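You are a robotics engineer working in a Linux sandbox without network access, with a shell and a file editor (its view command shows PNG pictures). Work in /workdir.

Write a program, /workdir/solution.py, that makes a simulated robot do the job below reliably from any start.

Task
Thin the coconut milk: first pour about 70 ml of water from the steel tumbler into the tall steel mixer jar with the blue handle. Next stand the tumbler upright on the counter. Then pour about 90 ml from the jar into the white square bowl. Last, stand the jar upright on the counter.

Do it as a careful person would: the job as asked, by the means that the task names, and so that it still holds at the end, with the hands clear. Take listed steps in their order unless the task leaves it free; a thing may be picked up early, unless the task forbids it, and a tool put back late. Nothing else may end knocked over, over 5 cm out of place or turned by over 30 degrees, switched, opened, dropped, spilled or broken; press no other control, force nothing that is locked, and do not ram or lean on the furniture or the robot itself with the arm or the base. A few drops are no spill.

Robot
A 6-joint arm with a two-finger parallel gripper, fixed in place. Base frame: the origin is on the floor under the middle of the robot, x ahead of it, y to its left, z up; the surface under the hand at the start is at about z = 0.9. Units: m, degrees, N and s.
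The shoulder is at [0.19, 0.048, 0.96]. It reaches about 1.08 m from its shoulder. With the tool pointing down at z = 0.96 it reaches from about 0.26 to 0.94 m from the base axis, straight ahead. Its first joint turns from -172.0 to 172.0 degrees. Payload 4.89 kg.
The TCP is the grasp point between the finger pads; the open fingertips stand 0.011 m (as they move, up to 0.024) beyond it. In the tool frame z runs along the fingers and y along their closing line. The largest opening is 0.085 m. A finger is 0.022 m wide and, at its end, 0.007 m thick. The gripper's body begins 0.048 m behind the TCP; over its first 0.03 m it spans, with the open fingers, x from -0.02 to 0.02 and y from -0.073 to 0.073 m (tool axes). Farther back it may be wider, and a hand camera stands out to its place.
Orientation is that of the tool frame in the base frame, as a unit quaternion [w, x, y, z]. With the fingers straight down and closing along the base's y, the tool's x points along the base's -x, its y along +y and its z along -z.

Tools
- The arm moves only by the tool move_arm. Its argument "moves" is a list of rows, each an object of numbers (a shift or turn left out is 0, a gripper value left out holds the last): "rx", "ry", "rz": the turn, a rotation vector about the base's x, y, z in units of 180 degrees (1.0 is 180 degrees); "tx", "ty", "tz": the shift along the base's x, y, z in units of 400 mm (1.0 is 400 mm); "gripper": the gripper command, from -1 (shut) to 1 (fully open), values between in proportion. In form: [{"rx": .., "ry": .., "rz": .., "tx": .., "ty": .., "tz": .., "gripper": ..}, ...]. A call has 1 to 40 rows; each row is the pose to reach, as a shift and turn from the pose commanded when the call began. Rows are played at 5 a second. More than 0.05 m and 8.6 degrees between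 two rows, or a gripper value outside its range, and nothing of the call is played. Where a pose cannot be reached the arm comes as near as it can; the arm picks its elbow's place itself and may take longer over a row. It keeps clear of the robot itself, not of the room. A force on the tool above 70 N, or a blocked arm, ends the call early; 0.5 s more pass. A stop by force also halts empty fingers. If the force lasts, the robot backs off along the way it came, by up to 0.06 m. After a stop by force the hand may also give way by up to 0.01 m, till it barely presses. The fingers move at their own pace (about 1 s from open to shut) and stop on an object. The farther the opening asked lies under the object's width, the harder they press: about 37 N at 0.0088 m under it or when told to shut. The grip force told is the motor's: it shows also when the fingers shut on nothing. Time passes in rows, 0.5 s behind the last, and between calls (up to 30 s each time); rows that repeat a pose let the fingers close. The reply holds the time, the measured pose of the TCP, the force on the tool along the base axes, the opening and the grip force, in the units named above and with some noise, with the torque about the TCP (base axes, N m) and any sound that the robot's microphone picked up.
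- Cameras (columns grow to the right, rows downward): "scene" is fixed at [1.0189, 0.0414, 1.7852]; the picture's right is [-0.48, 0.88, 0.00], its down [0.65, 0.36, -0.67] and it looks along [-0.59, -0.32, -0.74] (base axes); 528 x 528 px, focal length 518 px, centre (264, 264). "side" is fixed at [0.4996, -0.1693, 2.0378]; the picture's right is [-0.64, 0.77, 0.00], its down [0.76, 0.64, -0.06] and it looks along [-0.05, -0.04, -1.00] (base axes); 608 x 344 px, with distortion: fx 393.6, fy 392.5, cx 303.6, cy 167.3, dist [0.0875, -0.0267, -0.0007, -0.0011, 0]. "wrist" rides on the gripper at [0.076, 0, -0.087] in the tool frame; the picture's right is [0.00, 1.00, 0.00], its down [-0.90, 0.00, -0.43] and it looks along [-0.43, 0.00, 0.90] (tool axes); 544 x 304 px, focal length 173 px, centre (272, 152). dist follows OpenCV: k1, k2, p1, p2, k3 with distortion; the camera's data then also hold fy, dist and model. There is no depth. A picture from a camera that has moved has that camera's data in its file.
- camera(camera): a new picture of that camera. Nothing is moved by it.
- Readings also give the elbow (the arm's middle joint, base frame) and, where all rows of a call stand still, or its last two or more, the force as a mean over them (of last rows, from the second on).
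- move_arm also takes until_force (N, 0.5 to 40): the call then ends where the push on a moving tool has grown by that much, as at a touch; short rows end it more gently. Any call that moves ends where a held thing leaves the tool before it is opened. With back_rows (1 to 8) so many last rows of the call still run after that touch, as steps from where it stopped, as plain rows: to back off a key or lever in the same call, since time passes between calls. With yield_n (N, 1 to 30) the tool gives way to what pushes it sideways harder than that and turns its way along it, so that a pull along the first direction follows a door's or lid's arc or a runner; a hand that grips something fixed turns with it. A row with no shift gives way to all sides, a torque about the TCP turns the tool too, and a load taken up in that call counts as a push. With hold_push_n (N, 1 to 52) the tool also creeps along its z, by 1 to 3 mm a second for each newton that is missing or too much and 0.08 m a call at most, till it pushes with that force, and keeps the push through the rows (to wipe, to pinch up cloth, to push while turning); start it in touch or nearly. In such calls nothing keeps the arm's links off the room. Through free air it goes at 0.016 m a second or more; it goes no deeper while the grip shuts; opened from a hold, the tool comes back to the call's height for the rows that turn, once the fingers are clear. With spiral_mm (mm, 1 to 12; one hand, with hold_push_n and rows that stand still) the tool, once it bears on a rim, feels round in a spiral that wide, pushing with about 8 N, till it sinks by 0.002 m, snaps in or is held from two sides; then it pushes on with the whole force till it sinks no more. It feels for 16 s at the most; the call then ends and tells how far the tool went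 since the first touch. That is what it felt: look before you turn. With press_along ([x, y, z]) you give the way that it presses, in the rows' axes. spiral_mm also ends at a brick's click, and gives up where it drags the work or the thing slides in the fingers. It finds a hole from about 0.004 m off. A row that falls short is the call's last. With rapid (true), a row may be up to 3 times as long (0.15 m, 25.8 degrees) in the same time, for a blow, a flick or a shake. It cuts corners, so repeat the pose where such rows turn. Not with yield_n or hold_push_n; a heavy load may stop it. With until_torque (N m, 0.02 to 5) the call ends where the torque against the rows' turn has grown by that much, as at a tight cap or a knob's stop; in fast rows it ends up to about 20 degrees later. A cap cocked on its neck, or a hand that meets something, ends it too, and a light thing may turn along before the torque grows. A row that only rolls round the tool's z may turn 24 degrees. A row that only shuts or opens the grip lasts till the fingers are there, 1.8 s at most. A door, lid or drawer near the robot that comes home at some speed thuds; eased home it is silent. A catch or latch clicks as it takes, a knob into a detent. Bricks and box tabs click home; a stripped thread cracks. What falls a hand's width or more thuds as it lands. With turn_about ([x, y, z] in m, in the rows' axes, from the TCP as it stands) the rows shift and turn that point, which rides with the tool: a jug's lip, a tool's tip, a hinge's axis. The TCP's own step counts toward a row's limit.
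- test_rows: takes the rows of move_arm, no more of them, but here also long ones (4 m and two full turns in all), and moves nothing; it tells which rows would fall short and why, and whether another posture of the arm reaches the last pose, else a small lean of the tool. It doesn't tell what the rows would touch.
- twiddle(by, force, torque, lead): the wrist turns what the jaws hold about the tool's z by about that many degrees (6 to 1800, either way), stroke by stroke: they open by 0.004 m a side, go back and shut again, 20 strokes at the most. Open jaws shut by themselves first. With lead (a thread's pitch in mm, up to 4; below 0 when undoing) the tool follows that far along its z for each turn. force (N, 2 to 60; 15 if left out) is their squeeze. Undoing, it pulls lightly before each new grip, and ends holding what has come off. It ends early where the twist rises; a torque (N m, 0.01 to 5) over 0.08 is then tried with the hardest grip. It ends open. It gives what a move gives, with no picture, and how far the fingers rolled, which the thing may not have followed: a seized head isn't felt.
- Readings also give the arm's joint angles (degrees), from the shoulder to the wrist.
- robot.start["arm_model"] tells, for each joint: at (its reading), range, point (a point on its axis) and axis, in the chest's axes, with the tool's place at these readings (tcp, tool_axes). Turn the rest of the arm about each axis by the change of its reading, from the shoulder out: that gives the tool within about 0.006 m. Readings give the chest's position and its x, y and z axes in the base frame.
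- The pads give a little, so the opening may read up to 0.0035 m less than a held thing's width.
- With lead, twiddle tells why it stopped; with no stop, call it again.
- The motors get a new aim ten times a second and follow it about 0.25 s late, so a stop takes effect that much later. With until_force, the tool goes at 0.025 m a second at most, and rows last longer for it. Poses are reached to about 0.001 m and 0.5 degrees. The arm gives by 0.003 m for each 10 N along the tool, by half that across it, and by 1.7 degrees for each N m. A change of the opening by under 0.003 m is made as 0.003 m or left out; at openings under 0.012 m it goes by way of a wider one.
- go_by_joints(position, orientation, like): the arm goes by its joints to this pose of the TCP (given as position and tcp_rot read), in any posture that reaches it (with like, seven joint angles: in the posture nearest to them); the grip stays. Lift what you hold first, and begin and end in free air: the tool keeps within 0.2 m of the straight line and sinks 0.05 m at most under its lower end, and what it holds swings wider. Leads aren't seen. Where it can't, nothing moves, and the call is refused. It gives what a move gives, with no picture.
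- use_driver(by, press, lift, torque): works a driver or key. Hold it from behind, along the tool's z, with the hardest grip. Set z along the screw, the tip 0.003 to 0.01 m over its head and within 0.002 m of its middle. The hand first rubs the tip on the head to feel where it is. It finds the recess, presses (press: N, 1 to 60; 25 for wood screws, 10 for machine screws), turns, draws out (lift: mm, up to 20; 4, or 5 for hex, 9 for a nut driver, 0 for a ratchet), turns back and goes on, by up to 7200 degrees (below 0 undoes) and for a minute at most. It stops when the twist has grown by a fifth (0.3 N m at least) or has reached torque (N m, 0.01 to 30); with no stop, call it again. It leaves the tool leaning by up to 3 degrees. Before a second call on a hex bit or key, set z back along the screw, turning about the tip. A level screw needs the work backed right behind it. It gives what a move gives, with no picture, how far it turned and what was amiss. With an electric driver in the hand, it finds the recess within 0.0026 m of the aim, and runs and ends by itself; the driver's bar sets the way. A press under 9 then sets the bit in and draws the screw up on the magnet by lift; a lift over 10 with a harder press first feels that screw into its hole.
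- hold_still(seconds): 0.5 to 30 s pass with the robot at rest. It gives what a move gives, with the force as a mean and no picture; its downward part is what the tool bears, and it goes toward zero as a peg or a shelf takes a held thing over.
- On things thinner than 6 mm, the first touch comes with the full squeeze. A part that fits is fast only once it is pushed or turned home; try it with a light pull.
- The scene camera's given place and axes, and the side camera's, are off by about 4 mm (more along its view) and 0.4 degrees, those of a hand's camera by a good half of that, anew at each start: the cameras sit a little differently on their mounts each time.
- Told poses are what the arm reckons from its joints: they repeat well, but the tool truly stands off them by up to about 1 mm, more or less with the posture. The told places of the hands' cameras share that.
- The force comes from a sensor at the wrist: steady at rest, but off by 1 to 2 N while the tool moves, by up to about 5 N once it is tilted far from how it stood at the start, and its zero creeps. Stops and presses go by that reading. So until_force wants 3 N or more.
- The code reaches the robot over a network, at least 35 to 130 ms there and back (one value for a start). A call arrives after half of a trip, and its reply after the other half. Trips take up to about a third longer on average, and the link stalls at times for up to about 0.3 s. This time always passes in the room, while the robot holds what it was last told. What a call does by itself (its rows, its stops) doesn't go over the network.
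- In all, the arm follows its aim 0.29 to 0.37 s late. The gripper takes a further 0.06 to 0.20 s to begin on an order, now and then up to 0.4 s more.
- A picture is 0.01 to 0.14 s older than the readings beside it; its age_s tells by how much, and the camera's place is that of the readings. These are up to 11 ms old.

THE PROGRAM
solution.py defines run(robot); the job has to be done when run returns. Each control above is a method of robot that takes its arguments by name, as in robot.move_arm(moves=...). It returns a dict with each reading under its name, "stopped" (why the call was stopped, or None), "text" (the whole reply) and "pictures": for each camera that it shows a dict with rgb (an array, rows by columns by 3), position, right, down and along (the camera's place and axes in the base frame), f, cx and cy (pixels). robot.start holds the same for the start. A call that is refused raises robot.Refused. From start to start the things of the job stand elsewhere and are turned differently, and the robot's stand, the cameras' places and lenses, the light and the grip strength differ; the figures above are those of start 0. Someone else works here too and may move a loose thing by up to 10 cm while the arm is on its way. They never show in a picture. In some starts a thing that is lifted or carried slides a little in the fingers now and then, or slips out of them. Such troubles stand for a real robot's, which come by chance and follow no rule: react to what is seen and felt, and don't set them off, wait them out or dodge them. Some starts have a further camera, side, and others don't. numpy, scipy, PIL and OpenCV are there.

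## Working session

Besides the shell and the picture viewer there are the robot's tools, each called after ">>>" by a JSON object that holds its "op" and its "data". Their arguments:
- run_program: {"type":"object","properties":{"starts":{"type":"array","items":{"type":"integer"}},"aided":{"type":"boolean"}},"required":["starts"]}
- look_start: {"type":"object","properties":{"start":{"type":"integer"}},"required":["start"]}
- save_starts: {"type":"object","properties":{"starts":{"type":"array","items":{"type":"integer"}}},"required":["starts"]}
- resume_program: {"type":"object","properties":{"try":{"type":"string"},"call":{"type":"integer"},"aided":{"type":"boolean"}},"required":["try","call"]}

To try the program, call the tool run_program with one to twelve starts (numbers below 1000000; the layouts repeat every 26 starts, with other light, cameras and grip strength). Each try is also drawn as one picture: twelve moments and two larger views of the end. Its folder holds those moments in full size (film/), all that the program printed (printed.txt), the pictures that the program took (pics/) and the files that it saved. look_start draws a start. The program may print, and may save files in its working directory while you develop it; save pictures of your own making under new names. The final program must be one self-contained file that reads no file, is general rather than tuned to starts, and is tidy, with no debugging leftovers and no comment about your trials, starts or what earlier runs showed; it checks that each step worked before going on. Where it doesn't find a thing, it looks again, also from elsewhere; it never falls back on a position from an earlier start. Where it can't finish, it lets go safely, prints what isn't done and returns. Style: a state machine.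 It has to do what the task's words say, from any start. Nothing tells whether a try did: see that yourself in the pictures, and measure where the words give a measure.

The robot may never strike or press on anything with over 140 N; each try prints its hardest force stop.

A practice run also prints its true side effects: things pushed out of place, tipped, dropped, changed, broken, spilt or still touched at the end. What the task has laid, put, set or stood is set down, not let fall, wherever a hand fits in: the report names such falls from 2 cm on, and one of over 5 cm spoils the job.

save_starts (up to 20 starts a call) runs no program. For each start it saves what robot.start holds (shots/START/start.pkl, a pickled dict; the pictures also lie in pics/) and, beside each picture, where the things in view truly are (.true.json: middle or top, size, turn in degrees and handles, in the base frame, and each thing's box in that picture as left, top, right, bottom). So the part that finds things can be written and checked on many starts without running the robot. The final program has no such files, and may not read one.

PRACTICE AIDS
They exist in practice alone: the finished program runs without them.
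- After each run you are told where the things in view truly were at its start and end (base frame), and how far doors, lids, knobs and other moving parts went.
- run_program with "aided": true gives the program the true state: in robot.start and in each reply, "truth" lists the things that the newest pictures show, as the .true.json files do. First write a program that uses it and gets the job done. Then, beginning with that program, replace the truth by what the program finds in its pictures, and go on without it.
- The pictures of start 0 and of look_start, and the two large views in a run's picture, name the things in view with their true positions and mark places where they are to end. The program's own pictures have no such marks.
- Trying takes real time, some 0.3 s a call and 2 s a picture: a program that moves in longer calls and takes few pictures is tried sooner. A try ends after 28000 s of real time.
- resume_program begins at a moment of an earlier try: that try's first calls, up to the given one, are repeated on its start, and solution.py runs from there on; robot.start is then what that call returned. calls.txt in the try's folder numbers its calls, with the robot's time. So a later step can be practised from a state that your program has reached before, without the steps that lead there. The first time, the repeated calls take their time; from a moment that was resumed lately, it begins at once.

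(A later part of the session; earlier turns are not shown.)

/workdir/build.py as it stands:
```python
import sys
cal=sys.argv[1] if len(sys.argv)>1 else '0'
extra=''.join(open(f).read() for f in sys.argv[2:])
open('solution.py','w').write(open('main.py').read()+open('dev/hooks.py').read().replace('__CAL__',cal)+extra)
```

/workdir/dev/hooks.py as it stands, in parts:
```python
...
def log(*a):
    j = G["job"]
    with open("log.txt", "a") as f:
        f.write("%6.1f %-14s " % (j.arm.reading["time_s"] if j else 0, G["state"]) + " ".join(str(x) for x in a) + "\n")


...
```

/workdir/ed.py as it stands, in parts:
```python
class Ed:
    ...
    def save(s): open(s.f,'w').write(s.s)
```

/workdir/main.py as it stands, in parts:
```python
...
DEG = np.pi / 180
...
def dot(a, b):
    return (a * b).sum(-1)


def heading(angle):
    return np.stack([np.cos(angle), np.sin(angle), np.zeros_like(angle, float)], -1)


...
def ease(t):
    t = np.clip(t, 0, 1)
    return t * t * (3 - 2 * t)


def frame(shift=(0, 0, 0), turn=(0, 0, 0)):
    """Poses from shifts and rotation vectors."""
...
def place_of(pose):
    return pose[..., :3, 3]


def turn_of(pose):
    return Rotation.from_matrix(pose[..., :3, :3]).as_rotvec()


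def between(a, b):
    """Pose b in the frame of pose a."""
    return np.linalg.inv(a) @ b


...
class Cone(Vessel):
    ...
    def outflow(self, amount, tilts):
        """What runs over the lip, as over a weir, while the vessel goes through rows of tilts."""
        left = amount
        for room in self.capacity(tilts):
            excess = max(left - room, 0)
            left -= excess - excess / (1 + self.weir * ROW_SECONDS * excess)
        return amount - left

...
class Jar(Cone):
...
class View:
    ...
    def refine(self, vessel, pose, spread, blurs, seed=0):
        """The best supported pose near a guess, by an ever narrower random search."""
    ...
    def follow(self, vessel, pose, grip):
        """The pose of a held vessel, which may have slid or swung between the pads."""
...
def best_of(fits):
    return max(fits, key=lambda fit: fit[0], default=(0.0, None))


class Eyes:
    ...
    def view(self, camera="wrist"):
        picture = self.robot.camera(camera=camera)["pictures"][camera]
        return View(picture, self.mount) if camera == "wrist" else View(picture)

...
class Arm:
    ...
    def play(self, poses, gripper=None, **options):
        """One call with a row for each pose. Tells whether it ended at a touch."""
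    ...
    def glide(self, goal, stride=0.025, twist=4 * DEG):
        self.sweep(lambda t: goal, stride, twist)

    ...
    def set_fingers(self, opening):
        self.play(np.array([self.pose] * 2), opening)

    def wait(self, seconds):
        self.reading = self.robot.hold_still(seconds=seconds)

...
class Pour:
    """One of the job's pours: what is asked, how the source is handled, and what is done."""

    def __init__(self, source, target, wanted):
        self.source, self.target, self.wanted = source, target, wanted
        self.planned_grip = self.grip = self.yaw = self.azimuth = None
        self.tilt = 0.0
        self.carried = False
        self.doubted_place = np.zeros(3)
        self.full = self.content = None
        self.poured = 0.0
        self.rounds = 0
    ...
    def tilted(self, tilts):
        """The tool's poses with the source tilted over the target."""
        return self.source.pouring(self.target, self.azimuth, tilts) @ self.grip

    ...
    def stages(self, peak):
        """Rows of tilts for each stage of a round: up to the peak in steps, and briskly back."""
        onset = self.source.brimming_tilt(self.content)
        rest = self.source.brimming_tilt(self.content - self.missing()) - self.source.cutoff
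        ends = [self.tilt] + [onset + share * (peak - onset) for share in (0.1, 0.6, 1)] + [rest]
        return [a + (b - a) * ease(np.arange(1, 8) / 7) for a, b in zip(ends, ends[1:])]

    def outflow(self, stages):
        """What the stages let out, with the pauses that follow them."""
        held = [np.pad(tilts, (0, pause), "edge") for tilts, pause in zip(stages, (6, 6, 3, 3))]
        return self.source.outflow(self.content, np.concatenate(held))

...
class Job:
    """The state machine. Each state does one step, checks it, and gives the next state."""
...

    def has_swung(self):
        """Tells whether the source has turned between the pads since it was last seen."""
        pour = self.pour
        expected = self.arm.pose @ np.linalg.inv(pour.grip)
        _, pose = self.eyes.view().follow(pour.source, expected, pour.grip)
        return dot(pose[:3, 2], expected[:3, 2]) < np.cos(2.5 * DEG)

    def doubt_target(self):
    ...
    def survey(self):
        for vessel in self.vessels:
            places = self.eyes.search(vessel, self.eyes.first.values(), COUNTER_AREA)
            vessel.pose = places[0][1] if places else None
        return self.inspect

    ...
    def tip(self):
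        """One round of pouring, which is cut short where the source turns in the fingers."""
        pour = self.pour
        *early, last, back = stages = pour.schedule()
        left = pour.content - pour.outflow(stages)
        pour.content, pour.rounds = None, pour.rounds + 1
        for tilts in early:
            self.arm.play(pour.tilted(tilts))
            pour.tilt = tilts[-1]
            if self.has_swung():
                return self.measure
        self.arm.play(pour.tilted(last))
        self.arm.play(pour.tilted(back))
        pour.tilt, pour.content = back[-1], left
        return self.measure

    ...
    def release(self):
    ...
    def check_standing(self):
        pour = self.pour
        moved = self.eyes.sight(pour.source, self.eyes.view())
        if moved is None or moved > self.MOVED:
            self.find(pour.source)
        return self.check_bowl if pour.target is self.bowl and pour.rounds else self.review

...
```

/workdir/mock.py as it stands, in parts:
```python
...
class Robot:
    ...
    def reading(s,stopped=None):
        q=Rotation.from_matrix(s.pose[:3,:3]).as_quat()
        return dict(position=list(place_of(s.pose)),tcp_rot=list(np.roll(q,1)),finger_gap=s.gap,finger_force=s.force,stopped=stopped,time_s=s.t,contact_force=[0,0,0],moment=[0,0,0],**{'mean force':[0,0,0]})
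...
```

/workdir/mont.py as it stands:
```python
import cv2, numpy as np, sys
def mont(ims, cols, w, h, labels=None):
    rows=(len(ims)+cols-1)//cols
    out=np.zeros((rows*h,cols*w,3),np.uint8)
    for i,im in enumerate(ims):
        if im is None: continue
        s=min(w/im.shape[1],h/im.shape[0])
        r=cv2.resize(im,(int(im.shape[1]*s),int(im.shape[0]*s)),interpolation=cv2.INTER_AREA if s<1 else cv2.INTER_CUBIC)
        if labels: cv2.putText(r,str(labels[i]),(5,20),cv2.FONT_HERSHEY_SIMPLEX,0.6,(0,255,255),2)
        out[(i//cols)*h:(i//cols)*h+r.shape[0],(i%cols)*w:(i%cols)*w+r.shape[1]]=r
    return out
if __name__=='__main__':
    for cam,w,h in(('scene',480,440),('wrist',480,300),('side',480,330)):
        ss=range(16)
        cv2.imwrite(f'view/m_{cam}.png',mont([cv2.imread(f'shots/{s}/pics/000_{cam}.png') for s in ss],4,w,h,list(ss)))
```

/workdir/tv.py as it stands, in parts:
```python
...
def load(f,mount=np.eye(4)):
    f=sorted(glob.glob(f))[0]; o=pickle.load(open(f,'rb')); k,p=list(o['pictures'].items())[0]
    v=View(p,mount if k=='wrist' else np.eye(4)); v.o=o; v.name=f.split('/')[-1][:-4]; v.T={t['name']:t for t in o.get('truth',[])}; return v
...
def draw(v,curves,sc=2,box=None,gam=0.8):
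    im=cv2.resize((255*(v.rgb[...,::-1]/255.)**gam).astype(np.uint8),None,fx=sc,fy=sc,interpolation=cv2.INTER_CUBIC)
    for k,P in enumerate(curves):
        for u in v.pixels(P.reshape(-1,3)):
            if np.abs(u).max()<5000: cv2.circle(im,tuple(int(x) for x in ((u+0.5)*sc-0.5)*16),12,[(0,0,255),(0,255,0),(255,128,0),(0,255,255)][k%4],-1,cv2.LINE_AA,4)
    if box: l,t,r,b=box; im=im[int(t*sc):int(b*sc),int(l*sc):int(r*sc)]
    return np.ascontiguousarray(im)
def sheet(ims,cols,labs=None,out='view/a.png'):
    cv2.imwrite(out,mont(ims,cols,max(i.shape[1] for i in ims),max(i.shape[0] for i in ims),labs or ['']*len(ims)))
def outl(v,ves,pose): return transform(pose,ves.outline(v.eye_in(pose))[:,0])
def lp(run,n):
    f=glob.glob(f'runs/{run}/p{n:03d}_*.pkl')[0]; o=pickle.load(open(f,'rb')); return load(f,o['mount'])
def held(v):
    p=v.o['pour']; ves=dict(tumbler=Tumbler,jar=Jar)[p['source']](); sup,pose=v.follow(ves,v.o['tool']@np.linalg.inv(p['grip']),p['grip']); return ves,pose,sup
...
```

```bash
cd /workdir && ls runs; ls dev; for d in runs/00[1-9]_* runs/01[0-2]_* runs/015*; do echo "== $d $(wc -l < $d/printed.txt)"; done; head -20 runs/019_start0/calls.txt | cut -c1-200
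```

```text
002_start0
003_start0
003_start1
004_start11
005_start11
006_start11
007_start11
008_start11
009_start11
010_start0
010_start11
010_start5
010_start9
012_start11
013_start0
013_start9
014_start1
014_start2
014_start3
014_start4
015_start3
016_start10
016_start6
016_start7
016_start8
017_start7
018_start12
018_start13
018_start14
018_start15
019_start0
019_start1
019_start2
019_start9
base.py
cal.py
e1.py
e2.py
e3.py
e4.py
e5.py
e6.py
e7.py
hooks.py
main_014.py
probe_w.py
shores.pkl
vis.py
== runs/002_start0 92
== runs/003_start0 185
== runs/003_start1 185
== runs/004_start11 21
== runs/005_start11 25
== runs/006_start11 43
== runs/007_start11 28
== runs/008_start11 40
== runs/009_start11 78
== runs/010_start0 152
== runs/010_start11 158
== runs/010_start5 158
== runs/010_start9 145
== runs/012_start11 15
== runs/015_start3 18
1 11.5 s move_arm
2 11.5 s camera
3 15.2 s move_arm
4 15.3 s camera
5 20.4 s move_arm
6 24.7 s move_arm
7 26.6 s move_arm
8 26.6 s camera
9 29.0 s move_arm
10 29.1 s camera
11 31.7 s move_arm
12 32.8 s move_arm
13 34.8 s hold_still
14 35.9 s hold_still
15 38.0 s move_arm
16 39.0 s hold_still
17 40.1 s move_arm
18 42.1 s move_arm
19 43.2 s move_arm
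20 45.2 s hold_still
```

```bash
cd /workdir && cat dev/e2.py | head -70; sed -n 1,185p runs/003_start0/printed.txt | cut -c1-120 | awk 'NR%2==1' | head -95
```

```text
def run(robot):
    a=Arm(robot)
    a.go([0.45,-0.3,1.35])
    R0=tool_R(170*D,90*D)
    a.go(R=R0)
    for i in range(8): a.hold(0.5,'.5')
    for i in range(8): a.hold(2,'2')
    for i in range(8): a.hold(8,'8')
    for i in range(3): a.hold(30,'30')
    for ang in (20,20,20,40,40,40,10,10,5,5,2,2,60,60,-20,-20,-40,20,20):
        a.go(R=rv([0,-ang*D,0])@R0); a.go(R=R0); a.hold(4,f'back from {ang}'); a.hold(4,f'back from {ang}')
    for k in range(2):
      for ang in list(range(0,60,4))+list(range(60,0,-4)):
        a.go(R=rv([0,-ang*D,0])@R0); o=a.hold(2,f'ang{ang}'); print('     ',o['joint angles'])
.5 t 4.9 F [-0.57, 0.82, -0.07] M [-0.14, -0.07, -0.02] gap 0.0853 0.0 p [0.4499, -0.2996, 1.3494]
.5 t 7.0 F [-0.58, 0.81, -0.07] M [-0.1, -0.08, -0.02] gap 0.0853 0.1 p [0.4499, -0.2996, 1.3494]
.5 t 9.0 F [-0.62, 0.82, -0.03] M [-0.11, -0.09, -0.02] gap 0.0853 0.2 p [0.4499, -0.2996, 1.3494]
.5 t 11.1 F [-0.61, 0.8, -0.04] M [-0.13, -0.09, -0.02] gap 0.0853 0.0 p [0.4499, -0.2996, 1.3494]
2 t 14.7 F [-0.65, 0.81, -0.06] M [-0.09, -0.08, -0.01] gap 0.0853 0.0 p [0.4499, -0.2996, 1.3494]
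2 t 19.8 F [-0.66, 0.82, -0.04] M [-0.12, -0.07, -0.02] gap 0.0853 0.1 p [0.4499, -0.2996, 1.3494]
2 t 24.9 F [-0.68, 0.83, -0.06] M [-0.1, -0.08, -0.01] gap 0.0853 0.0 p [0.4499, -0.2996, 1.3494]
2 t 29.9 F [-0.68, 0.8, -0.06] M [-0.11, -0.12, -0.02] gap 0.0853 0.1 p [0.4499, -0.2996, 1.3494]
8 t 41.0 F [-0.66, 0.78, -0.08] M [-0.09, -0.09, -0.02] gap 0.0853 0.0 p [0.4499, -0.2996, 1.3494]
8 t 58.1 F [-0.66, 0.74, -0.1] M [-0.12, -0.08, -0.02] gap 0.0853 0.0 p [0.4499, -0.2996, 1.3494]
8 t 75.2 F [-0.65, 0.79, -0.08] M [-0.13, -0.12, -0.01] gap 0.0853 0.0 p [0.4499, -0.2996, 1.3494]
8 t 92.3 F [-0.65, 0.82, -0.11] M [-0.11, -0.13, -0.01] gap 0.0853 0.1 p [0.4499, -0.2996, 1.3494]
30 t 131.4 F [-0.62, 0.75, -0.1] M [-0.09, -0.11, -0.01] gap 0.0853 0.1 p [0.4499, -0.2996, 1.3494]
30 t 192.4 F [-0.64, 0.82, -0.08] M [-0.11, -0.11, -0.02] gap 0.0853 0.0 p [0.4499, -0.2996, 1.3494]
back from 20 t 205.3 F [-0.08, 0.22, 0.0] M [0.02, -0.01, 0.01] gap 0.0853 0.1 p [0.4505, -0.2997, 1.3503]
back from 20 t 218.0 F [-0.03, 0.36, 0.05] M [-0.03, -0.04, 0.0] gap 0.0853 0.1 p [0.4497, -0.2999, 1.3501]
back from 20 t 230.6 F [0.15, 0.16, 0.37] M [0.0, 0.02, 0.03] gap 0.0853 0.0 p [0.4502, -0.2996, 1.3501]
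back from 40 t 245.1 F [-0.25, 0.01, 0.24] M [0.02, -0.07, 0.01] gap 0.0853 0.0 p [0.4496, -0.3001, 1.3504]
back from 40 t 259.9 F [0.05, 0.35, -0.11] M [-0.04, -0.02, 0.02] gap 0.0853 0.0 p [0.4501, -0.2997, 1.3497]
back from 40 t 274.9 F [0.43, 0.4, 0.09] M [-0.04, 0.03, 0.01] gap 0.0853 0.0 p [0.4502, -0.2995, 1.3501]
back from 10 t 286.6 F [-0.15, 0.17, 0.16] M [0.01, -0.02, 0.01] gap 0.0853 0.0 p [0.4498, -0.2997, 1.3499]
back from 10 t 298.3 F [0.23, 0.31, 0.14] M [0.02, 0.04, 0.0] gap 0.0853 0.2 p [0.4495, -0.2995, 1.3501]
back from 5 t 309.6 F [-0.18, 0.24, 0.07] M [0.01, -0.05, 0.03] gap 0.0853 0.0 p [0.4505, -0.2999, 1.3499]
back from 5 t 320.9 F [-0.5, 0.26, 0.46] M [-0.02, -0.07, 0.02] gap 0.0853 0.2 p [0.4503, -0.3, 1.3497]
back from 2 t 331.8 F [-0.11, 0.38, 0.02] M [-0.05, -0.03, 0.0] gap 0.0853 0.1 p [0.4501, -0.2998, 1.3499]
back from 2 t 342.7 F [0.15, 0.72, 0.14] M [-0.08, -0.02, 0.01] gap 0.0853 0.0 p [0.4502, -0.2997, 1.3499]
back from 60 t 359.6 F [-0.43, 0.54, -0.03] M [-0.07, -0.09, 0.01] gap 0.0853 0.0 p [0.4503, -0.2997, 1.3497]
back from 60 t 376.1 F [0.19, 0.5, -0.44] M [-0.05, -0.01, 0.0] gap 0.0853 0.0 p [0.45, -0.2994, 1.3502]
back from -20 t 389.0 F [-0.35, 0.71, -0.19] M [-0.07, -0.07, 0.02] gap 0.0853 0.1 p [0.4501, -0.299, 1.3498]
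back from -20 t 401.5 F [-0.25, 0.54, -0.28] M [-0.04, -0.03, 0.04] gap 0.0853 0.1 p [0.4501, -0.2994, 1.3498]
back from -40 t 416.0 F [-0.24, 0.75, -0.04] M [-0.09, -0.06, 0.01] gap 0.0853 0.0 p [0.4497, -0.2995, 1.3497]
back from 20 t 428.5 F [0.08, 0.16, 0.13] M [-0.01, 0.0, 0.02] gap 0.0853 0.0 p [0.4498, -0.2999, 1.3501]
back from 20 t 441.0 F [0.16, 0.23, -0.3] M [-0.03, 0.0, 0.03] gap 0.0853 0.0 p [0.4503, -0.2995, 1.35]
      [-53.4, 5.5, 0.0, 52.3, 58.0, 89.9, -43.2]
      [-54.9, 3.2, 0.0, 55.7, 61.3, 86.9, -44.7]
      [-56.8, 0.9, 0.0, 58.9, 64.3, 83.3, -46.4]
      [-58.6, -1.3, 0.0, 62.2, 67.4, 79.8, -47.9]
      [-60.4, -3.5, 0.0, 65.5, 70.3, 76.3, -49.4]
      [-62.5, -5.5, 0.0, 68.6, 72.7, 72.3, -51.0]
      [-64.4, -7.5, 0.0, 71.7, 75.1, 68.5, -52.3]
      [-66.6, -9.4, 0.0, 74.8, 77.3, 64.3, -53.9]
      [-68.6, -11.2, 0.0, 77.8, 79.5, 60.4, -55.2]
      [-70.6, -13.0, 0.0, 80.8, 81.5, 56.3, -56.4]
      [-72.6, -14.6, 0.0, 83.8, 83.4, 52.2, -57.7]
      [-74.6, -16.3, 0.0, 86.7, 85.1, 48.0, -59.0]
      [-76.4, -17.7, 0.0, 89.6, 86.8, 43.9, -60.1]
      [-78.4, -19.2, 0.0, 92.6, 88.2, 39.4, -61.4]
      [-79.8, -20.4, 0.0, 95.4, 89.9, 35.5, -62.2]
      [-81.4, -21.4, 0.0, 98.2, 91.4, 31.1, -63.1]
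      [-80.0, -20.4, 0.0, 95.4, 89.7, 35.2, -62.3]
      [-78.1, -19.0, 0.0, 92.4, 88.2, 39.7, -61.1]
      [-76.5, -17.8, 0.0, 89.8, 86.8, 43.6, -60.2]
      [-74.5, -16.1, 0.0, 86.6, 84.8, 47.9, -58.8]
      [-72.6, -14.8, 0.0, 84.0, 83.5, 52.0, -57.7]
      [-70.7, -13.1, 0.0, 81.0, 81.7, 56.2, -56.5]
      [-68.6, -11.4, 0.0, 78.1, 79.8, 60.2, -55.2]
      [-66.6, -9.5, 0.0, 74.8, 77.4, 64.4, -53.8]
      [-64.6, -7.6, 0.0, 71.9, 75.3, 68.2, -52.5]
      [-62.5, -5.5, 0.0, 68.6, 72.7, 72.4, -50.9]
      [-60.5, -3.3, 0.0, 65.3, 69.9, 76.2, -49.4]
      [-58.5, -1.3, 0.0, 62.2, 67.4, 79.9, -47.9]
      [-57.0, 1.0, 0.0, 58.8, 64.1, 83.1, -46.6]
      [-55.1, 3.1, 0.0, 55.8, 61.5, 86.7, -44.9]
      [-53.3, 5.6, 0.0, 52.2, 57.8, 90.1, -43.2]
      [-54.9, 3.3, 0.0, 55.6, 61.2, 86.8, -44.8]
      [-56.7, 1.0, 0.0, 58.8, 64.3, 83.5, -46.5]
      [-58.7, -1.5, 0.0, 62.4, 67.6, 79.8, -48.1]
      [-60.5, -3.6, 0.0, 65.6, 70.4, 76.1, -49.6]
      [-62.5, -5.5, 0.0, 68.5, 72.6, 72.2, -51.1]
      [-64.6, -7.7, 0.0, 72.0, 75.3, 68.3, -52.5]
      [-66.6, -9.5, 0.0, 74.9, 77.5, 64.4, -53.8]
      [-68.5, -11.3, 0.0, 77.9, 79.7, 60.7, -55.1]
      [-70.5, -13.0, 0.0, 80.8, 81.7, 56.6, -56.3]
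      [-72.7, -14.8, 0.0, 84.0, 83.4, 52.1, -57.7]
      [-74.7, -16.3, 0.0, 86.9, 85.1, 47.8, -59.0]
      [-76.6, -17.8, 0.0, 89.8, 86.7, 43.5, -60.2]
      [-78.3, -19.0, 0.0, 92.3, 87.8, 39.6, -61.3]
      [-79.9, -20.2, 0.0, 95.2, 89.3, 35.2, -62.3]
      [-81.4, -21.3, 0.0, 98.0, 91.0, 31.1, -63.2]
      [-80.0, -20.2, 0.0, 95.2, 89.3, 35.3, -62.4]
      [-78.2, -18.9, 0.0, 92.3, 87.9, 39.5, -61.3]
      [-76.5, -17.6, 0.0, 89.5, 86.2, 43.7, -60.3]
      [-74.7, -16.2, 0.0, 86.8, 84.9, 47.6, -59.1]
      [-72.7, -14.6, 0.0, 83.6, 83.1, 52.0, -57.9]
      [-70.7, -13.0, 0.0, 80.9, 81.5, 56.2, -56.6]
      [-68.5, -11.2, 0.0, 77.7, 79.4, 60.5, -55.1]
      [-66.7, -9.5, 0.0, 74.9, 77.5, 64.3, -54.0]
      [-64.6, -7.5, 0.0, 71.7, 75.1, 68.2, -52.5]
      [-62.6, -5.5, 0.0, 68.6, 72.7, 72.1, -51.0]
      [-60.5, -3.3, 0.0, 65.1, 69.8, 76.1, -49.5]
      [-58.6, -1.4, 0.0, 62.3, 67.5, 79.8, -48.0]
      [-56.8, 1.0, 0.0, 58.8, 64.2, 83.4, -46.5]
      [-55.1, 3.1, 0.0, 55.8, 61.4, 86.8, -45.0]
```

```bash
cd /workdir && cat tv.py; ls runs/018_start12 | head -60; grep -h "schedule\|shore bowl" runs/016_*/log.txt runs/013_*/log.txt runs/014_start3/log.txt | cut -c1-150
```

```text
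import sys,pickle,glob,time
from main import *
from mont import mont
np.set_printoptions(precision=4,suppress=True,linewidth=200)
def load(f,mount=np.eye(4)):
    f=sorted(glob.glob(f))[0]; o=pickle.load(open(f,'rb')); k,p=list(o['pictures'].items())[0]
    v=View(p,mount if k=='wrist' else np.eye(4)); v.o=o; v.name=f.split('/')[-1][:-4]; v.T={t['name']:t for t in o.get('truth',[])}; return v
def tpose(T,v):
    t=T[dict(tumbler='steel tumbler',jar='mixer jar',bowl='square bowl')[v.name]]
    return v.standing((np.array(t['centre'])-(0.027*heading(t['yaw']*DEG) if v.name=='jar' else 0))[:2],t['yaw']*DEG)
def draw(v,curves,sc=2,box=None,gam=0.8):
    im=cv2.resize((255*(v.rgb[...,::-1]/255.)**gam).astype(np.uint8),None,fx=sc,fy=sc,interpolation=cv2.INTER_CUBIC)
    for k,P in enumerate(curves):
        for u in v.pixels(P.reshape(-1,3)):
            if np.abs(u).max()<5000: cv2.circle(im,tuple(int(x) for x in ((u+0.5)*sc-0.5)*16),12,[(0,0,255),(0,255,0),(255,128,0),(0,255,255)][k%4],-1,cv2.LINE_AA,4)
    if box: l,t,r,b=box; im=im[int(t*sc):int(b*sc),int(l*sc):int(r*sc)]
    return np.ascontiguousarray(im)
def sheet(ims,cols,labs=None,out='view/a.png'):
    cv2.imwrite(out,mont(ims,cols,max(i.shape[1] for i in ims),max(i.shape[0] for i in ims),labs or ['']*len(ims)))
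def outl(v,ves,pose): return transform(pose,ves.outline(v.eye_in(pose))[:,0])
def lp(run,n):
    f=glob.glob(f'runs/{run}/p{n:03d}_*.pkl')[0]; o=pickle.load(open(f,'rb')); return load(f,o['mount'])
def held(v):
    p=v.o['pour']; ves=dict(tumbler=Tumbler,jar=Jar)[p['source']](); sup,pose=v.follow(ves,v.o['tool']@np.linalg.inv(p['grip']),p['grip']); return ves,pose,sup
def shoreline(v,ves,pose,ml):
    up=pose[2,:3]; lv=np.linspace(-ves.depth-0.01,0,300); h=np.interp(ml,ves.amount(np.arccos(min(up[2],1)),lv),lv)
    L,ok=ves.shore(up,np.array([h]),v.eye_in(pose)); return transform(pose,L[ok][::2,0])
calls.txt
film
film.png
log.txt
p001_inspect_wrist.pkl
p002_inspect_wrist.pkl
p003_reach_wrist.pkl
p004_reach_wrist.pkl
p005_reach_wrist.pkl
p006_lift_wrist.pkl
p007_carry_wrist.pkl
p008_carry_scene.pkl
p009_carry_side.pkl
p010_measure_wrist.pkl
p011_measure_wrist.pkl
p012_measure_wrist.pkl
p013_aim_wrist.pkl
p014_tip_wrist.pkl
p015_tip_wrist.pkl
p016_measure_wrist.pkl
p017_measure_wrist.pkl
p018_measure_wrist.pkl
p019_set_down_wrist.pkl
p020_check_standing_wrist.pkl
p021_inspect_wrist.pkl
p022_reach_wrist.pkl
p023_reach_wrist.pkl
p024_lift_wrist.pkl
p025_carry_wrist.pkl
p026_carry_scene.pkl
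p027_carry_side.pkl
p028_measure_wrist.pkl
p029_measure_wrist.pkl
p030_measure_wrist.pkl
p031_aim_wrist.pkl
p032_tip_wrist.pkl
p033_tip_wrist.pkl
p034_measure_wrist.pkl
p035_measure_wrist.pkl
p036_measure_wrist.pkl
p037_set_down_wrist.pkl
p038_check_standing_wrist.pkl
p039_check_bowl_wrist.pkl
pics
printed.txt
solution.py
 146.8 tip            schedule content 150.5 missing 70.0 from 51.0 brim 57.0 [58.49 65.89 71.81 55.72]
 414.9 tip            schedule content 490.5 missing 90.0 from 54.9 brim 60.9 [61.3  63.43 65.13 56.85]
 542.2 check_bowl     #54 shore bowl 93.5 ml sup 0.75
 175.9 tip            schedule content 176.5 missing 70.0 from 46.5 brim 52.5 [53.97 61.48 67.48 51.63]
 139.0 tip            schedule content 172.0 missing 70.0 from 47.3 brim 53.3 [54.81 62.25 68.19 52.32]
 400.0 tip            schedule content 471.5 missing 90.0 from 55.5 brim 61.5 [61.92 64.08 65.82 57.5 ]
 527.3 check_bowl     #51 shore bowl 112.5 ml sup 0.72
 150.2 tip            schedule content 151.0 missing 70.0 from 50.9 brim 56.9 [58.41 65.8  71.72 55.64]
 398.0 tip            schedule content 467.0 missing 90.0 from 55.6 brim 61.6 [62.06 64.24 65.98 57.66]
 414.9 tip            schedule content 375.0 missing 12.5 from 58.7 brim 64.7 [64.84 65.38 65.81 58.18]
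 543.2 check_bowl     #69 shore bowl 138.5 ml sup 0.72
  44.5 tip            schedule content 204.0 missing 70.0 from 38.7 peak 61.83 end 47.3 brim 45.7
  63.4 tip            schedule content 131.5 missing 9.5 from 52.3 peak 62.32 end 48.7 brim 59.3
 132.3 tip            schedule content 508.5 missing 90.0 from 55.3 peak 65.39 end 57.3 brim 61.3
 166.6 check_bowl     #44 shore bowl 95.5 ml sup 0.62
  47.5 tip            schedule content 161.5 missing 70.0 from 47.5 peak 68.44 end 53.8 brim 54.5
 117.7 tip            schedule content 511.5 missing 90.0 from 55.2 peak 65.28 end 57.2 brim 61.2
 153.2 check_bowl     #37 shore bowl 92.0 ml sup 0.95
 110.0 tip            schedule content 185.5 missing 70.0 from 44.5 peak 65.93 end 51.4 brim 51.5
 181.9 tip            schedule content 510.0 missing 90.0 from 55.5 peak 65.51 end 57.5 brim 61.5
 218.3 check_bowl     #53 shore bowl 115.5 ml sup 1.16
```

```bash
cd /workdir && cat > c19.py <<'EOF'
from tv import *
import re
R={'016_start10':([54.9,61.3,63.43,65.13,56.85],93.5,510.5),'016_start7':([55.5,61.92,64.08,65.82,57.5],112.5,512.5)}
for run in sorted(glob.glob('runs/01[89]_*')):
    L=open(run+'/log.txt').read(); run=run[5:]
    m=[x for x in re.findall(r'schedule content ([\d.]+) missing 90.0 from ([\d.]+) brim [\d.]+ \[(.*?)\]',L)][0]
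    b=float(re.findall(r'shore bowl ([\d.]+)',L)[0])
    if run=='019_start9': b=62
    R[run]=([float(m[1])]+[float(x) for x in m[2].split()],b,float(m[0]))
def fit5(v,ves,pose,n=4):
    spread=np.array([0.002,0.002,0.002,0.02,0.02,0]); blurs=(3,3,1.5,1.5,1.5,0.8,0.8,0.8,0.8,0.5,0.5,0.5,0.5,0.5)
    return best_of(v.refine(ves,pose,spread/2,blurs[3:],k) for k in range(n))
if __name__=='__main__':
  for run,(ends,bowl,c) in R.items():
    fs=sorted(glob.glob(f'runs/{run}/p*_wrist.pkl')); J=Jar(); st=[];tips=[];times=[]
    for f in fs:
        o=pickle.load(open(f,'rb')); p=o['pour']
        if not p or p['source']!='jar': continue
        if '_reach_' in f or '_check_standing' in f:
            if run.startswith('019') and not(385<o['reading']['time_s']<490): continue
            v=load(f,o['mount']); home=frame(place_of(o['vessels']['jar']),p['yaw']*Z)
            s,q=fit5(v,J,home); st.append((turn_of(between(home,q))[:2]/DEG).round(2).tolist())
        if '_tip_' in f and len(tips)<2:
            v=load(f,o['mount']); s,q=fit5(v,J,held(v)[1]); tips.append(np.arccos(q[2,2])/DEG); times.append(o['time_s'] if 'time_s' in o else o['reading']['time_s'])
    e=np.array(ends); d=np.array(tips)-e[1:3]; e2=e+np.array([d[0],d[0],d[1],d[1],d[1]])
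    P=Pour(J,None,0); P.content=c
    f=lambda e:P.outflow([a+(b-a)*ease(np.arange(1,8)/7) for a,b in zip(e*DEG,e[1:]*DEG)])-2
    print(run,'stand',st,'d',d.round(2),'plain %.0f measured %.0f bowl %.0f resid %.0f'%(f(e),f(e2),bowl,bowl-f(e2)))
EOF
python3 c19.py
```

```text
016_start10 stand [[0.14, -0.04], [-0.7, 0.26], [0.12, -0.03]] d [-0.62  0.07] plain 87 measured 88 bowl 94 resid 5
016_start7 stand [[0.03, 0.04], [-0.01, 0.1], [0.21, -0.34]] d [-0.49 -0.2 ] plain 108 measured 102 bowl 112 resid 10
018_start12 stand [[-0.16, -0.36], [-0.09, 0.14], [-0.03, -0.36]] d [ 0.15 -0.58] plain 85 measured 69 bowl 82 resid 14
018_start13 stand [[-0.18, -0.07], [0.05, -0.09], [0.17, -0.31]] d [-0.4  -0.22] plain 85 measured 79 bowl 81 resid 2
018_start14 stand [[-0.41, -0.15], [0.02, 0.11], [0.58, 0.07]] d [-0.35  0.2 ] plain 85 measured 91 bowl 80 resid -11
018_start15 stand [[0.87, -0.17], [0.06, 0.41], [0.28, 0.2]] d [0.15 0.04] plain 85 measured 86 bowl 85 resid -1
019_start0 stand [[1.06, -0.15], [0.04, 0.52], [0.01, 0.45], [-0.63, 0.66], [0.22, -0.05]] d [0.09 0.36] plain 90 measured 100 bowl 100 resid 1
019_start1 stand [[-0.16, 0.19], [-0.26, -0.09], [0.06, -0.14], [0.51, -0.34], [-0.24, 0.13], [-0.12, 0.23]] d [-0.12 -0.06] plain 90 measured 88 bowl 86 resid -2
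019_start2 stand [[-0.11, -0.1], [-0.15, 0.1], [-0.14, -0.01], [-0.07, -0.07], [0.36, -0.39], [0.14, 0.13]] d [-0.11 -0.35] plain 90 measured 80 bowl 97 resid 17
019_start9 stand [[-0.08, -0.32], [-0.3, 0.14], [-0.24, -0.54]] d [-0.3  -1.44] plain 90 measured 49 bowl 62 resid 13
```

```bash
cd /workdir && cat > c20.py <<'EOF'
from c19 import *
for run,(ends,bowl,c) in R.items():
    fs=sorted(glob.glob(f'runs/{run}/p*_wrist.pkl')); J=Jar(); out=[]
    for f in fs:
        o=pickle.load(open(f,'rb')); p=o['pour']
        if not p or p['source']!='jar' or not('_tip_' in f or '_aim_' in f): continue
        v=load(f,o['mount']); h=held(v)[1]
        fits=[v.refine(J,h,np.array([0.001,0.001,0.001,0.01,0.01,0]),(1.5,1.5,0.8,0.8,0.8,0.8,0.5,0.5,0.5,0.5,0.5),k) for k in range(6)]
        ts=np.array([np.arccos(q[2,2])/DEG for s,q in fits]); s,q=best_of(fits)
        r=o if 'tcp_rot' in o else o['reading']
        M=frame(r['position'],Rotation.from_quat(np.roll(r['tcp_rot'],-1)).as_rotvec())
        ax=heading(p['azimuth']+np.pi/2)
        dev=turn_of(M@np.linalg.inv(o['tool']))@ax/DEG
        tooltilt=np.arccos(-M[2,2])/DEG
        g=between(M,q); 
        out.append('dev %.2f ingrip %.2f/%.2f sd %.2f sup %.2f'%(dev,np.arcsin(g[1,2])/DEG,np.arcsin(g[0,2])/DEG,ts.std(),s))
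    print(run,' | '.join(out))
print(list(o.keys()))
EOF
python3 c20.py
```

```text
016_start10 dev 0.06 ingrip 4.16/-9.64 sd 0.00 sup 0.43 | dev 0.07 ingrip 3.49/-10.28 sd 0.00 sup 0.42 | dev 0.18 ingrip 4.06/-9.46 sd 0.01 sup 0.40
016_start7 dev 0.08 ingrip 4.17/-0.31 sd 0.00 sup 0.56 | dev -0.18 ingrip 3.84/-0.43 sd 0.00 sup 0.54 | dev 0.04 ingrip 3.91/-0.40 sd 0.01 sup 0.51
018_start12 dev -0.72 ingrip 4.20/3.74 sd 0.00 sup 0.42 | dev -0.44 ingrip 4.16/3.45 sd 0.01 sup 0.40 | dev -0.53 ingrip 3.52/3.28 sd 0.00 sup 0.39
018_start13 dev 0.01 ingrip 4.14/-3.38 sd 0.00 sup 0.60 | dev -0.20 ingrip 3.90/-4.55 sd 0.00 sup 0.56 | dev 0.17 ingrip 3.71/-4.65 sd 0.00 sup 0.52
018_start14 dev -0.39 ingrip 4.47/1.04 sd 0.00 sup 0.38 | dev -0.38 ingrip 4.12/1.22 sd 0.00 sup 0.37 | dev -0.13 ingrip 4.42/1.36 sd 0.00 sup 0.35
018_start15 dev -0.47 ingrip 4.46/-1.01 sd 0.00 sup 0.54 | dev -0.26 ingrip 4.38/-1.22 sd 0.00 sup 0.51 | dev -0.22 ingrip 4.22/-1.20 sd 0.00 sup 0.50
019_start0 dev -0.40 ingrip 4.41/-3.85 sd 0.03 sup 0.47 | dev -0.21 ingrip 4.11/-4.19 sd 0.00 sup 0.47 | dev -0.06 ingrip 4.23/-4.01 sd 0.00 sup 0.41
019_start1 dev -0.28 ingrip 4.38/-0.52 sd 0.00 sup 0.51 | dev -0.23 ingrip 4.19/-0.77 sd 0.00 sup 0.48 | dev -0.11 ingrip 4.14/-0.74 sd 0.00 sup 0.47
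019_start2 dev -0.20 ingrip 4.33/-1.91 sd 0.00 sup 0.53 | dev -0.09 ingrip 4.11/-2.00 sd 0.00 sup 0.53 | dev -0.29 ingrip 4.07/-1.93 sd 0.00 sup 0.51
019_start9 dev -0.21 ingrip 4.29/3.53 sd 0.01 sup 0.41 | dev 0.19 ingrip 3.57/5.56 sd 0.02 sup 0.41 | dev 0.06 ingrip 2.56/5.02 sd 0.00 sup 0.38 | dev -0.34 ingrip 3.93/5.57 sd 0.00 sup 0.45 | dev 0.09 ingrip 2.88/5.48 sd 0.00 sup 0.40 | dev 0.20 ingrip 2.55/5.36 sd 0.00 sup 0.40
['stopped', 'text', 'taken', 'truth', 'pictures', 'reading', 'tool', 'mount', 'vessels', 'pour']
```

```bash
cd /workdir && cat > c21.py <<'EOF'
from tv import *
ims=[];labs=[]
for a in sys.argv[2:]:
    run,ns=a.split(':')
    for n in map(int,ns.split(',')):
        v=lp(run,n); ves,pose,sup=held(v); ims.append(draw(v,[outl(v,ves,pose)],1.75)); labs.append(v.name)
sheet(ims,int(sys.argv[1]),labs)
EOF
python3 c21.py 2 019_start9:42,43,44,50
```

```text
(no output)
```

View /workdir/view/a.png

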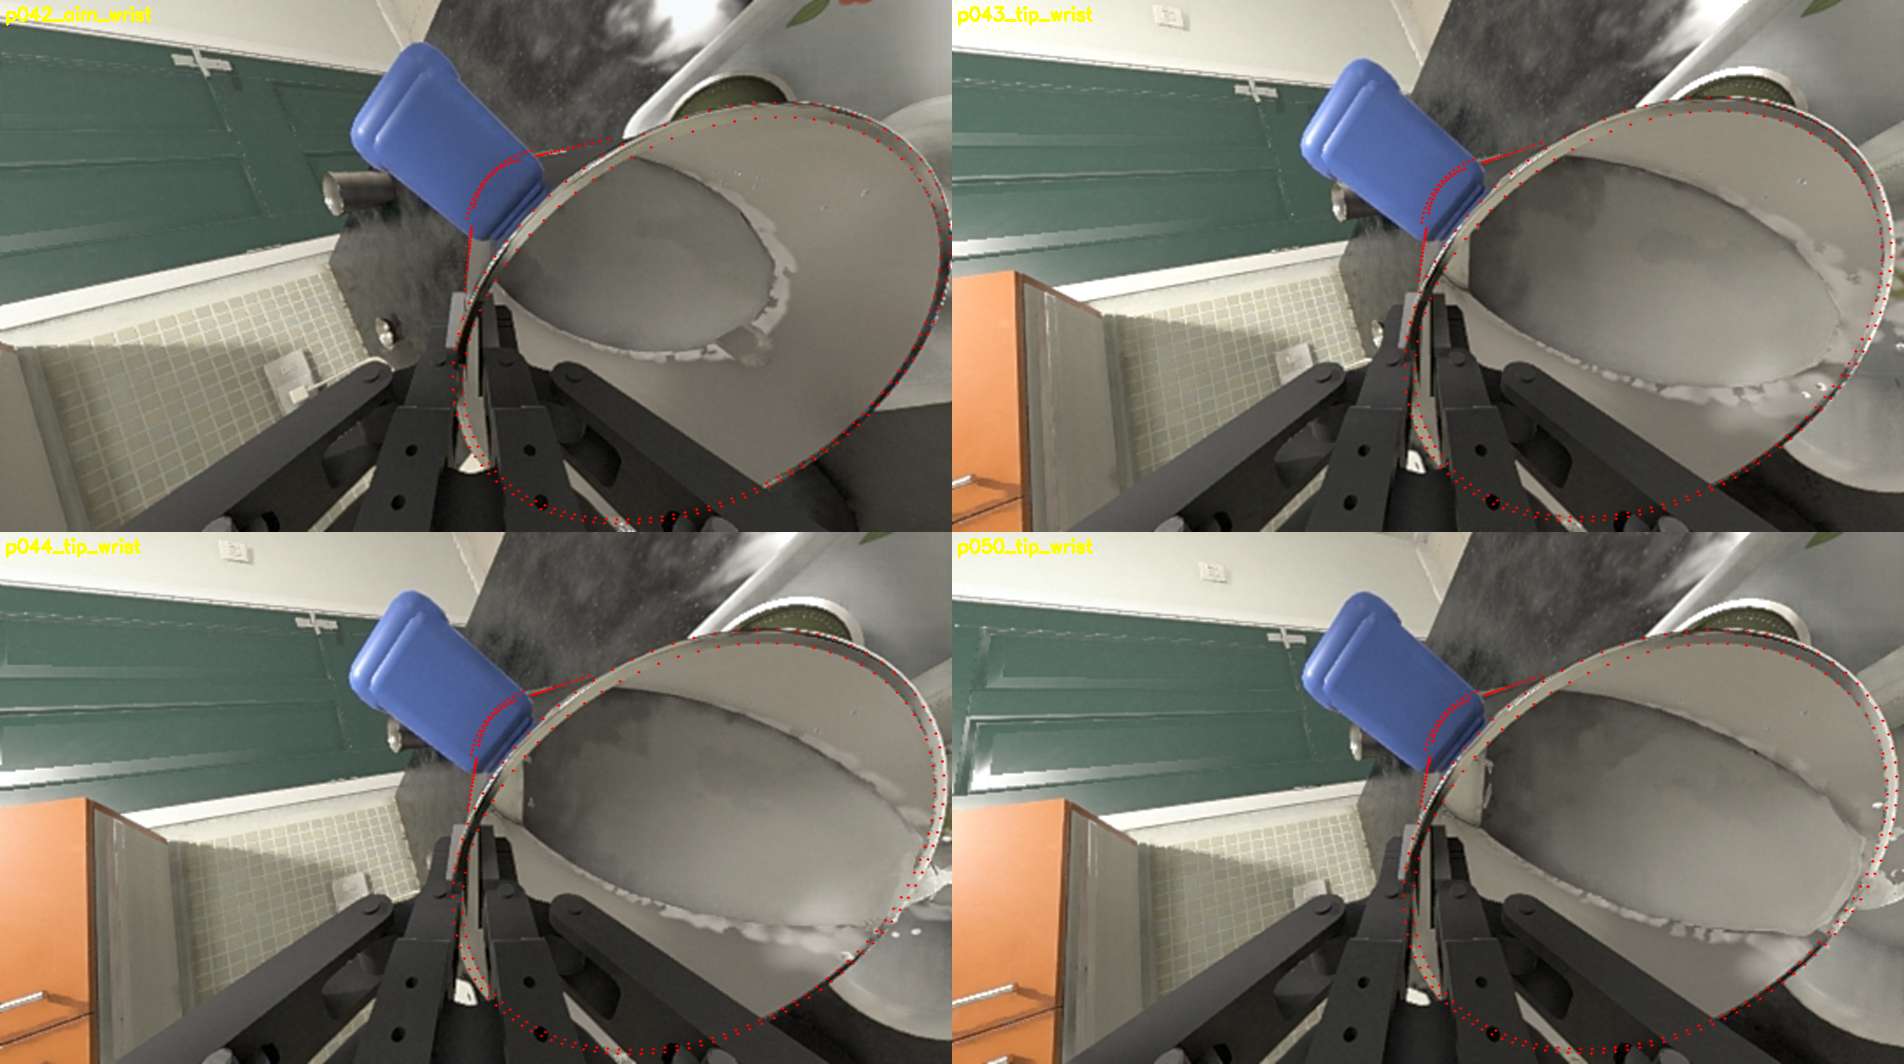

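```bash
cd /workdir && cat ed.py && cat > /tmp/e.py <<'EOF'
from ed import Ed
rep=Ed('main.py')
rep('''    def has_swung(self):
        """Tells whether the source has turned between the pads since it was last seen."""
        pour = self.pour
        expected = self.arm.pose @ np.linalg.inv(pour.grip)
        _, pose = self.eyes.view().follow(pour.source, expected, pour.grip)
        return dot(pose[:3, 2], expected[:3, 2]) < np.cos(2.5 * DEG)
''','''    def sag(self):
        """By how much the source's tilt stays behind the one that the tool should give it."""
        pour = self.pour
        expected = self.arm.pose @ np.linalg.inv(pour.grip)
        _, pose = self.eyes.view().follow(pour.source, expected, pour.grip)
        return np.arccos(expected[2, 2]) - np.arccos(pose[2, 2])
''')
rep('''            if self.has_swung():
                return self.measure
        self.arm.play(pour.tilted(last))
        self.arm.play(pour.tilted(back))
''','''            sag = self.sag()
            if abs(sag) > 2.5 * DEG:
                return self.measure
        allowance = 0.6 * sag * Pour.RAMP
        self.arm.play(pour.tilted(last + allowance))
        self.arm.play(pour.tilted(back + allowance[::-1]))
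''')
rep('''    """One of the job's pours: what is asked, how the source is handled, and what is done."""
''','''    """One of the job's pours: what is asked, how the source is handled, and what is done."""
    RAMP = ease(np.arange(1, 8) / 7)
''')
rep('''return [a + (b - a) * ease(np.arange(1, 8) / 7) for a, b''','''return [a + (b - a) * self.RAMP for a, b''')
rep.save()
EOF
PYTHONPATH=. python3 /tmp/e.py && python3 mock.py 0 1 && cat > dev/cal.py <<'EOF'


def weigh_jar(j, n):
    arm = j.arm
    base, ws = arm.pose, []
    for k in range(n):
        try:
            arm.glide(frame(0.013 * Z) @ base)
            arm.wait(2.5)
            arm.wait(0.5)
            a = arm.reading["mean force"][2]
            arm.glide(frame(0.005 * Z) @ base)
            arm.set_fingers(0.0)
            arm.glide(frame(0.013 * Z) @ base)
            arm.wait(1.0)
            arm.wait(0.5)
            b = arm.reading["mean force"][2]
            ws.append((a, b))
            if k < n - 1:
                arm.glide(base)
                arm.set_fingers(-1.0)
        except Trouble as e:
            print("trouble", e)
            break
    return ws


def run(robot):
    j = Job(robot)
    j.survey()
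    pour = j.pours[1]

    def weigh(tag):
        ws = []
        for _ in range(4):
            j.pours = [Pour(j.jar, j.bowl, 90)]
            st = j.inspect
            while st.__name__ != "lift":
                st = st()
            ws += weigh_jar(j, 8)
            j.release()
            j.check_standing()
        j.jar.inspected = False
        g = np.array([(b - a) / 9.81e-3 for a, b in ws])
        print("WEIGH %s mean %.1f median %.1f +- %.1f g" % (tag, g.mean(), np.median(g), g.std() / np.sqrt(len(g) - 1)))
        log("WEIGH", tag, ws)

    weigh("start")
    for pour.wanted in (90, 180):
        j.pours = [pour]
        st = j.inspect
        while st.__name__ != "review":
            st = st()
    weigh("end")
EOF
python3 build.py 0 dev/cal.py
```

```text
class Ed:
    def __init__(s,f='main.py'): s.f=f; s.s=open(f).read()
    def __call__(s,a,b):
        assert s.s.count(a)==1,(s.s.count(a),a); s.s=s.s.replace(a,b)
    def between(s,a,z,b):
        assert s.s.count(a)==1,(s.s.count(a),a); i=s.s.index(a); j=s.s.index(z,i+len(a)); s.s=s.s[:i]+b+s.s[j:]
    def save(s): open(s.f,'w').write(s.s)
0 t 140 calls 47 pics 39 cpu 0.9 ['tumbler az   20 turn    2 strain 0.71', 'jar az   49 turn   89 strain 0.18'] []
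1 t 143 calls 48 pics 39 cpu 0.9 ['tumbler az  -20 turn    5 strain 0.41', 'jar az   60 turn   32 strain 0.56'] []
```

>>> {"op": "run_program", "data": {"starts": [1,9,12,15], "aided": true}}

```text
start 1: the program ran to its end; ended at 1265 s after 784 calls; force stops 0; side effects: none; picture: runs/020_start1/film.png
truly, at the start (base frame, m): steel tumbler middle [0.57, -0.71, 0.953], turned 50.0 degrees; mixer jar middle [0.52, -0.414, 1.008], turned -107.0 degrees; black granite counter top [0.85, -0.35, 0.9], turned -90.0 degrees; square bowl middle [0.791, -0.133, 0.932], turned -79.0 degrees
truly, at the end (base frame, m): steel tumbler middle [0.57, -0.71, 0.953], turned 50.0 degrees; mixer jar middle [0.556, -0.435, 1.008], turned -109.0 degrees; black granite counter top [0.85, -0.35, 0.9], turned -90.0 degrees; square bowl middle [0.791, -0.133, 0.932], turned -79.0 degrees; strainer middle [0.897, -0.344, 0.976], turned -139.0 degrees; chilli paste bowl middle [0.685, -0.153, 0.918], turned -90.0 degrees; mixer speed dial middle [0.974, -0.606, 0.989], turned to -0.0 degrees (shut 0.0, open 105.0); coconut pulp middle [0.961, -0.29, 0.967]
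truly, parts that move: top left counter unit drawer slides from 0 (shut) to 475 (open) mm: 0 at the start, 0 to 0 on the way, 0 at the end; mixer speed dial turns from 0 (shut) to 105 (open) degrees: -0 at the start, -0 to -0 on the way, -0 at the end; mixer reset button slides from 0 (shut) to 3 (open) mm: -0 at the start, -0 to -0 on the way, -0 at the end
WEIGH start mean 1178.7 median 1172.8 +- 7.3 g
measure jar full 447.5 model 447.5 poured 0.0
measure jar full 447.5 model 355.5 poured 100.0
check_bowl jar full 446.8 model 355.5 poured 99.2
measure jar full 446.8 model 274.7 poured 197.0
check_bowl jar full 453.1 model 274.7 poured 203.4
WEIGH end mean 959.9 median 957.2 +- 7.9 g

start 9: the program crashed; ended at 560 s after 365 calls; force stops 0; side effects: jar is still touched; picture: runs/020_start9/film.png
truly, at the start (base frame, m): steel tumbler middle [0.382, -0.602, 0.953], turned 53.0 degrees; mixer jar middle [0.518, -0.331, 1.008], turned 94.0 degrees; black granite counter top [0.8, -0.35, 0.9], turned -90.0 degrees; square bowl middle [0.741, -0.133, 0.932], turned -79.0 degrees
truly, at the end (base frame, m): steel tumbler middle [0.382, -0.602, 0.953], turned 53.0 degrees; mixer jar middle [0.525, -0.347, 1.015], turned 103.0 degrees; black granite counter top [0.8, -0.35, 0.9], turned -90.0 degrees; square bowl middle [0.741, -0.133, 0.932], turned -79.0 degrees; chilli paste bowl middle [0.635, -0.153, 0.918], turned -90.0 degrees; square plate middle [0.695, -0.094, 0.908], turned -85.0 degrees; strainer middle [0.847, -0.344, 0.976], turned -139.0 degrees
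truly, parts that move: top left counter unit drawer slides from 0 (shut) to 475 (open) mm: 0 at the start, 0 to 0 on the way, 0 at the end; mixer speed dial turns from 0 (shut) to 105 (open) degrees: -0 at the start, -0 to -0 on the way, -0 at the end; mixer reset button slides from 0 (shut) to 3 (open) mm: -0 at the start, -0 to -0 on the way, -0 at the end
WEIGH start mean 1154.4 median 1162.1 +- 9.3 g
Traceback (most recent call last):
  File "solution.py", line 1331, in run
    st = st()
  File "solution.py", line 1150, in w
    return fn(orig, *a, **k)
  File "solution.py", line 1259, in _state
    r = orig(s)
  File "solution.py", line 992, in lift
    self.check_firm_grip()
    ~~~~~~~~~~~~~~~~~~~~^^
  File "solution.py", line 894, in check_firm_grip
    raise Trouble(f"the {self.pour.source.name} has slid in the fingers")
<run_path>.Trouble: the jar has slid in the fingers

start 12: the program ran to its end; ended at 1262 s after 784 calls; force stops 0; side effects: none; picture: runs/020_start12/film.png
truly, at the start (base frame, m): steel tumbler middle [0.348, -0.563, 0.953], turned 17.0 degrees; mixer jar middle [0.463, -0.264, 1.008], turned 99.0 degrees; black granite counter top [0.8, -0.35, 0.9], turned -90.0 degrees; square bowl middle [0.741, -0.133, 0.932], turned -79.0 degrees
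truly, at the end (base frame, m): steel tumbler middle [0.348, -0.563, 0.953], turned 17.0 degrees; mixer jar middle [0.493, -0.31, 1.008], turned 97.0 degrees; black granite counter top [0.8, -0.35, 0.9], turned -90.0 degrees; square bowl middle [0.736, -0.124, 0.932], turned -73.0 degrees; chilli paste bowl middle [0.635, -0.153, 0.918], turned -90.0 degrees; strainer middle [0.847, -0.344, 0.976], turned -139.0 degrees; square plate middle [0.695, -0.094, 0.908], turned -85.0 degrees; coconut pulp middle [0.911, -0.29, 0.967]
truly, parts that move: top left counter unit drawer slides from 0 (shut) to 475 (open) mm: 0 at the start, 0 to 0 on the way, 0 at the end
WEIGH start mean 1185.1 median 1183.0 +- 3.2 g
measure jar full 449.0 model 449.0 poured 0.0
measure jar full 449.0 model 357.0 poured 109.5
check_bowl jar full 443.0 model 357.0 poured 103.5
measure jar full 443.0 model 280.5 poured 191.0
check_bowl jar full 450.9 model 280.5 poured 198.9
WEIGH end mean 973.5 median 973.5 +- 3.5 g

start 15: the program ran to its end; ended at 1271 s after 791 calls; force stops 0; side effects: none; picture: runs/020_start15/film.png
truly, at the start (base frame, m): steel tumbler middle [0.465, -0.65, 0.953], turned 37.0 degrees; mixer jar middle [0.438, -0.412, 1.008], turned 114.0 degrees; black granite counter top [0.85, -0.3, 0.9], turned -90.0 degrees; square bowl middle [0.791, -0.083, 0.932], turned -79.0 degrees
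truly, at the end (base frame, m): steel tumbler middle [0.465, -0.65, 0.953], turned 37.0 degrees; mixer jar middle [0.472, -0.465, 1.008], turned 97.0 degrees; black granite counter top [0.85, -0.3, 0.9], turned -90.0 degrees; square bowl middle [0.777, -0.078, 0.932], turned -63.0 degrees; peeled garlic clove middle [0.66, -0.829, 0.908]; garlic bowl middle [0.67, -0.83, 0.912], turned -90.0 degrees; peeled garlic clove middle [0.68, -0.831, 0.908]
truly, parts that move: mixer speed dial turns from 0 (shut) to 105 (open) degrees: -0 at the start, -0 to -0 on the way, -0 at the end; top left counter unit drawer slides from 0 (shut) to 475 (open) mm: 0 at the start, 0 to 0 on the way, 0 at the end; top right counter unit drawer slides from 0 (shut) to 475 (open) mm: 0 at the start, 0 to 0 on the way, 0 at the end
WEIGH start mean 1173.4 median 1172.3 +- 4.2 g
measure jar full 444.5 model 444.5 poured 0.0
measure jar full 444.5 model 352.5 poured 104.5
check_bowl jar full 436.2 model 352.5 poured 96.2
measure jar full 436.2 model 268.7 poured 181.0
check_bowl jar full 449.4 model 268.7 poured 194.1
WEIGH end mean 964.9 median 964.8 +- 3.8 g
```

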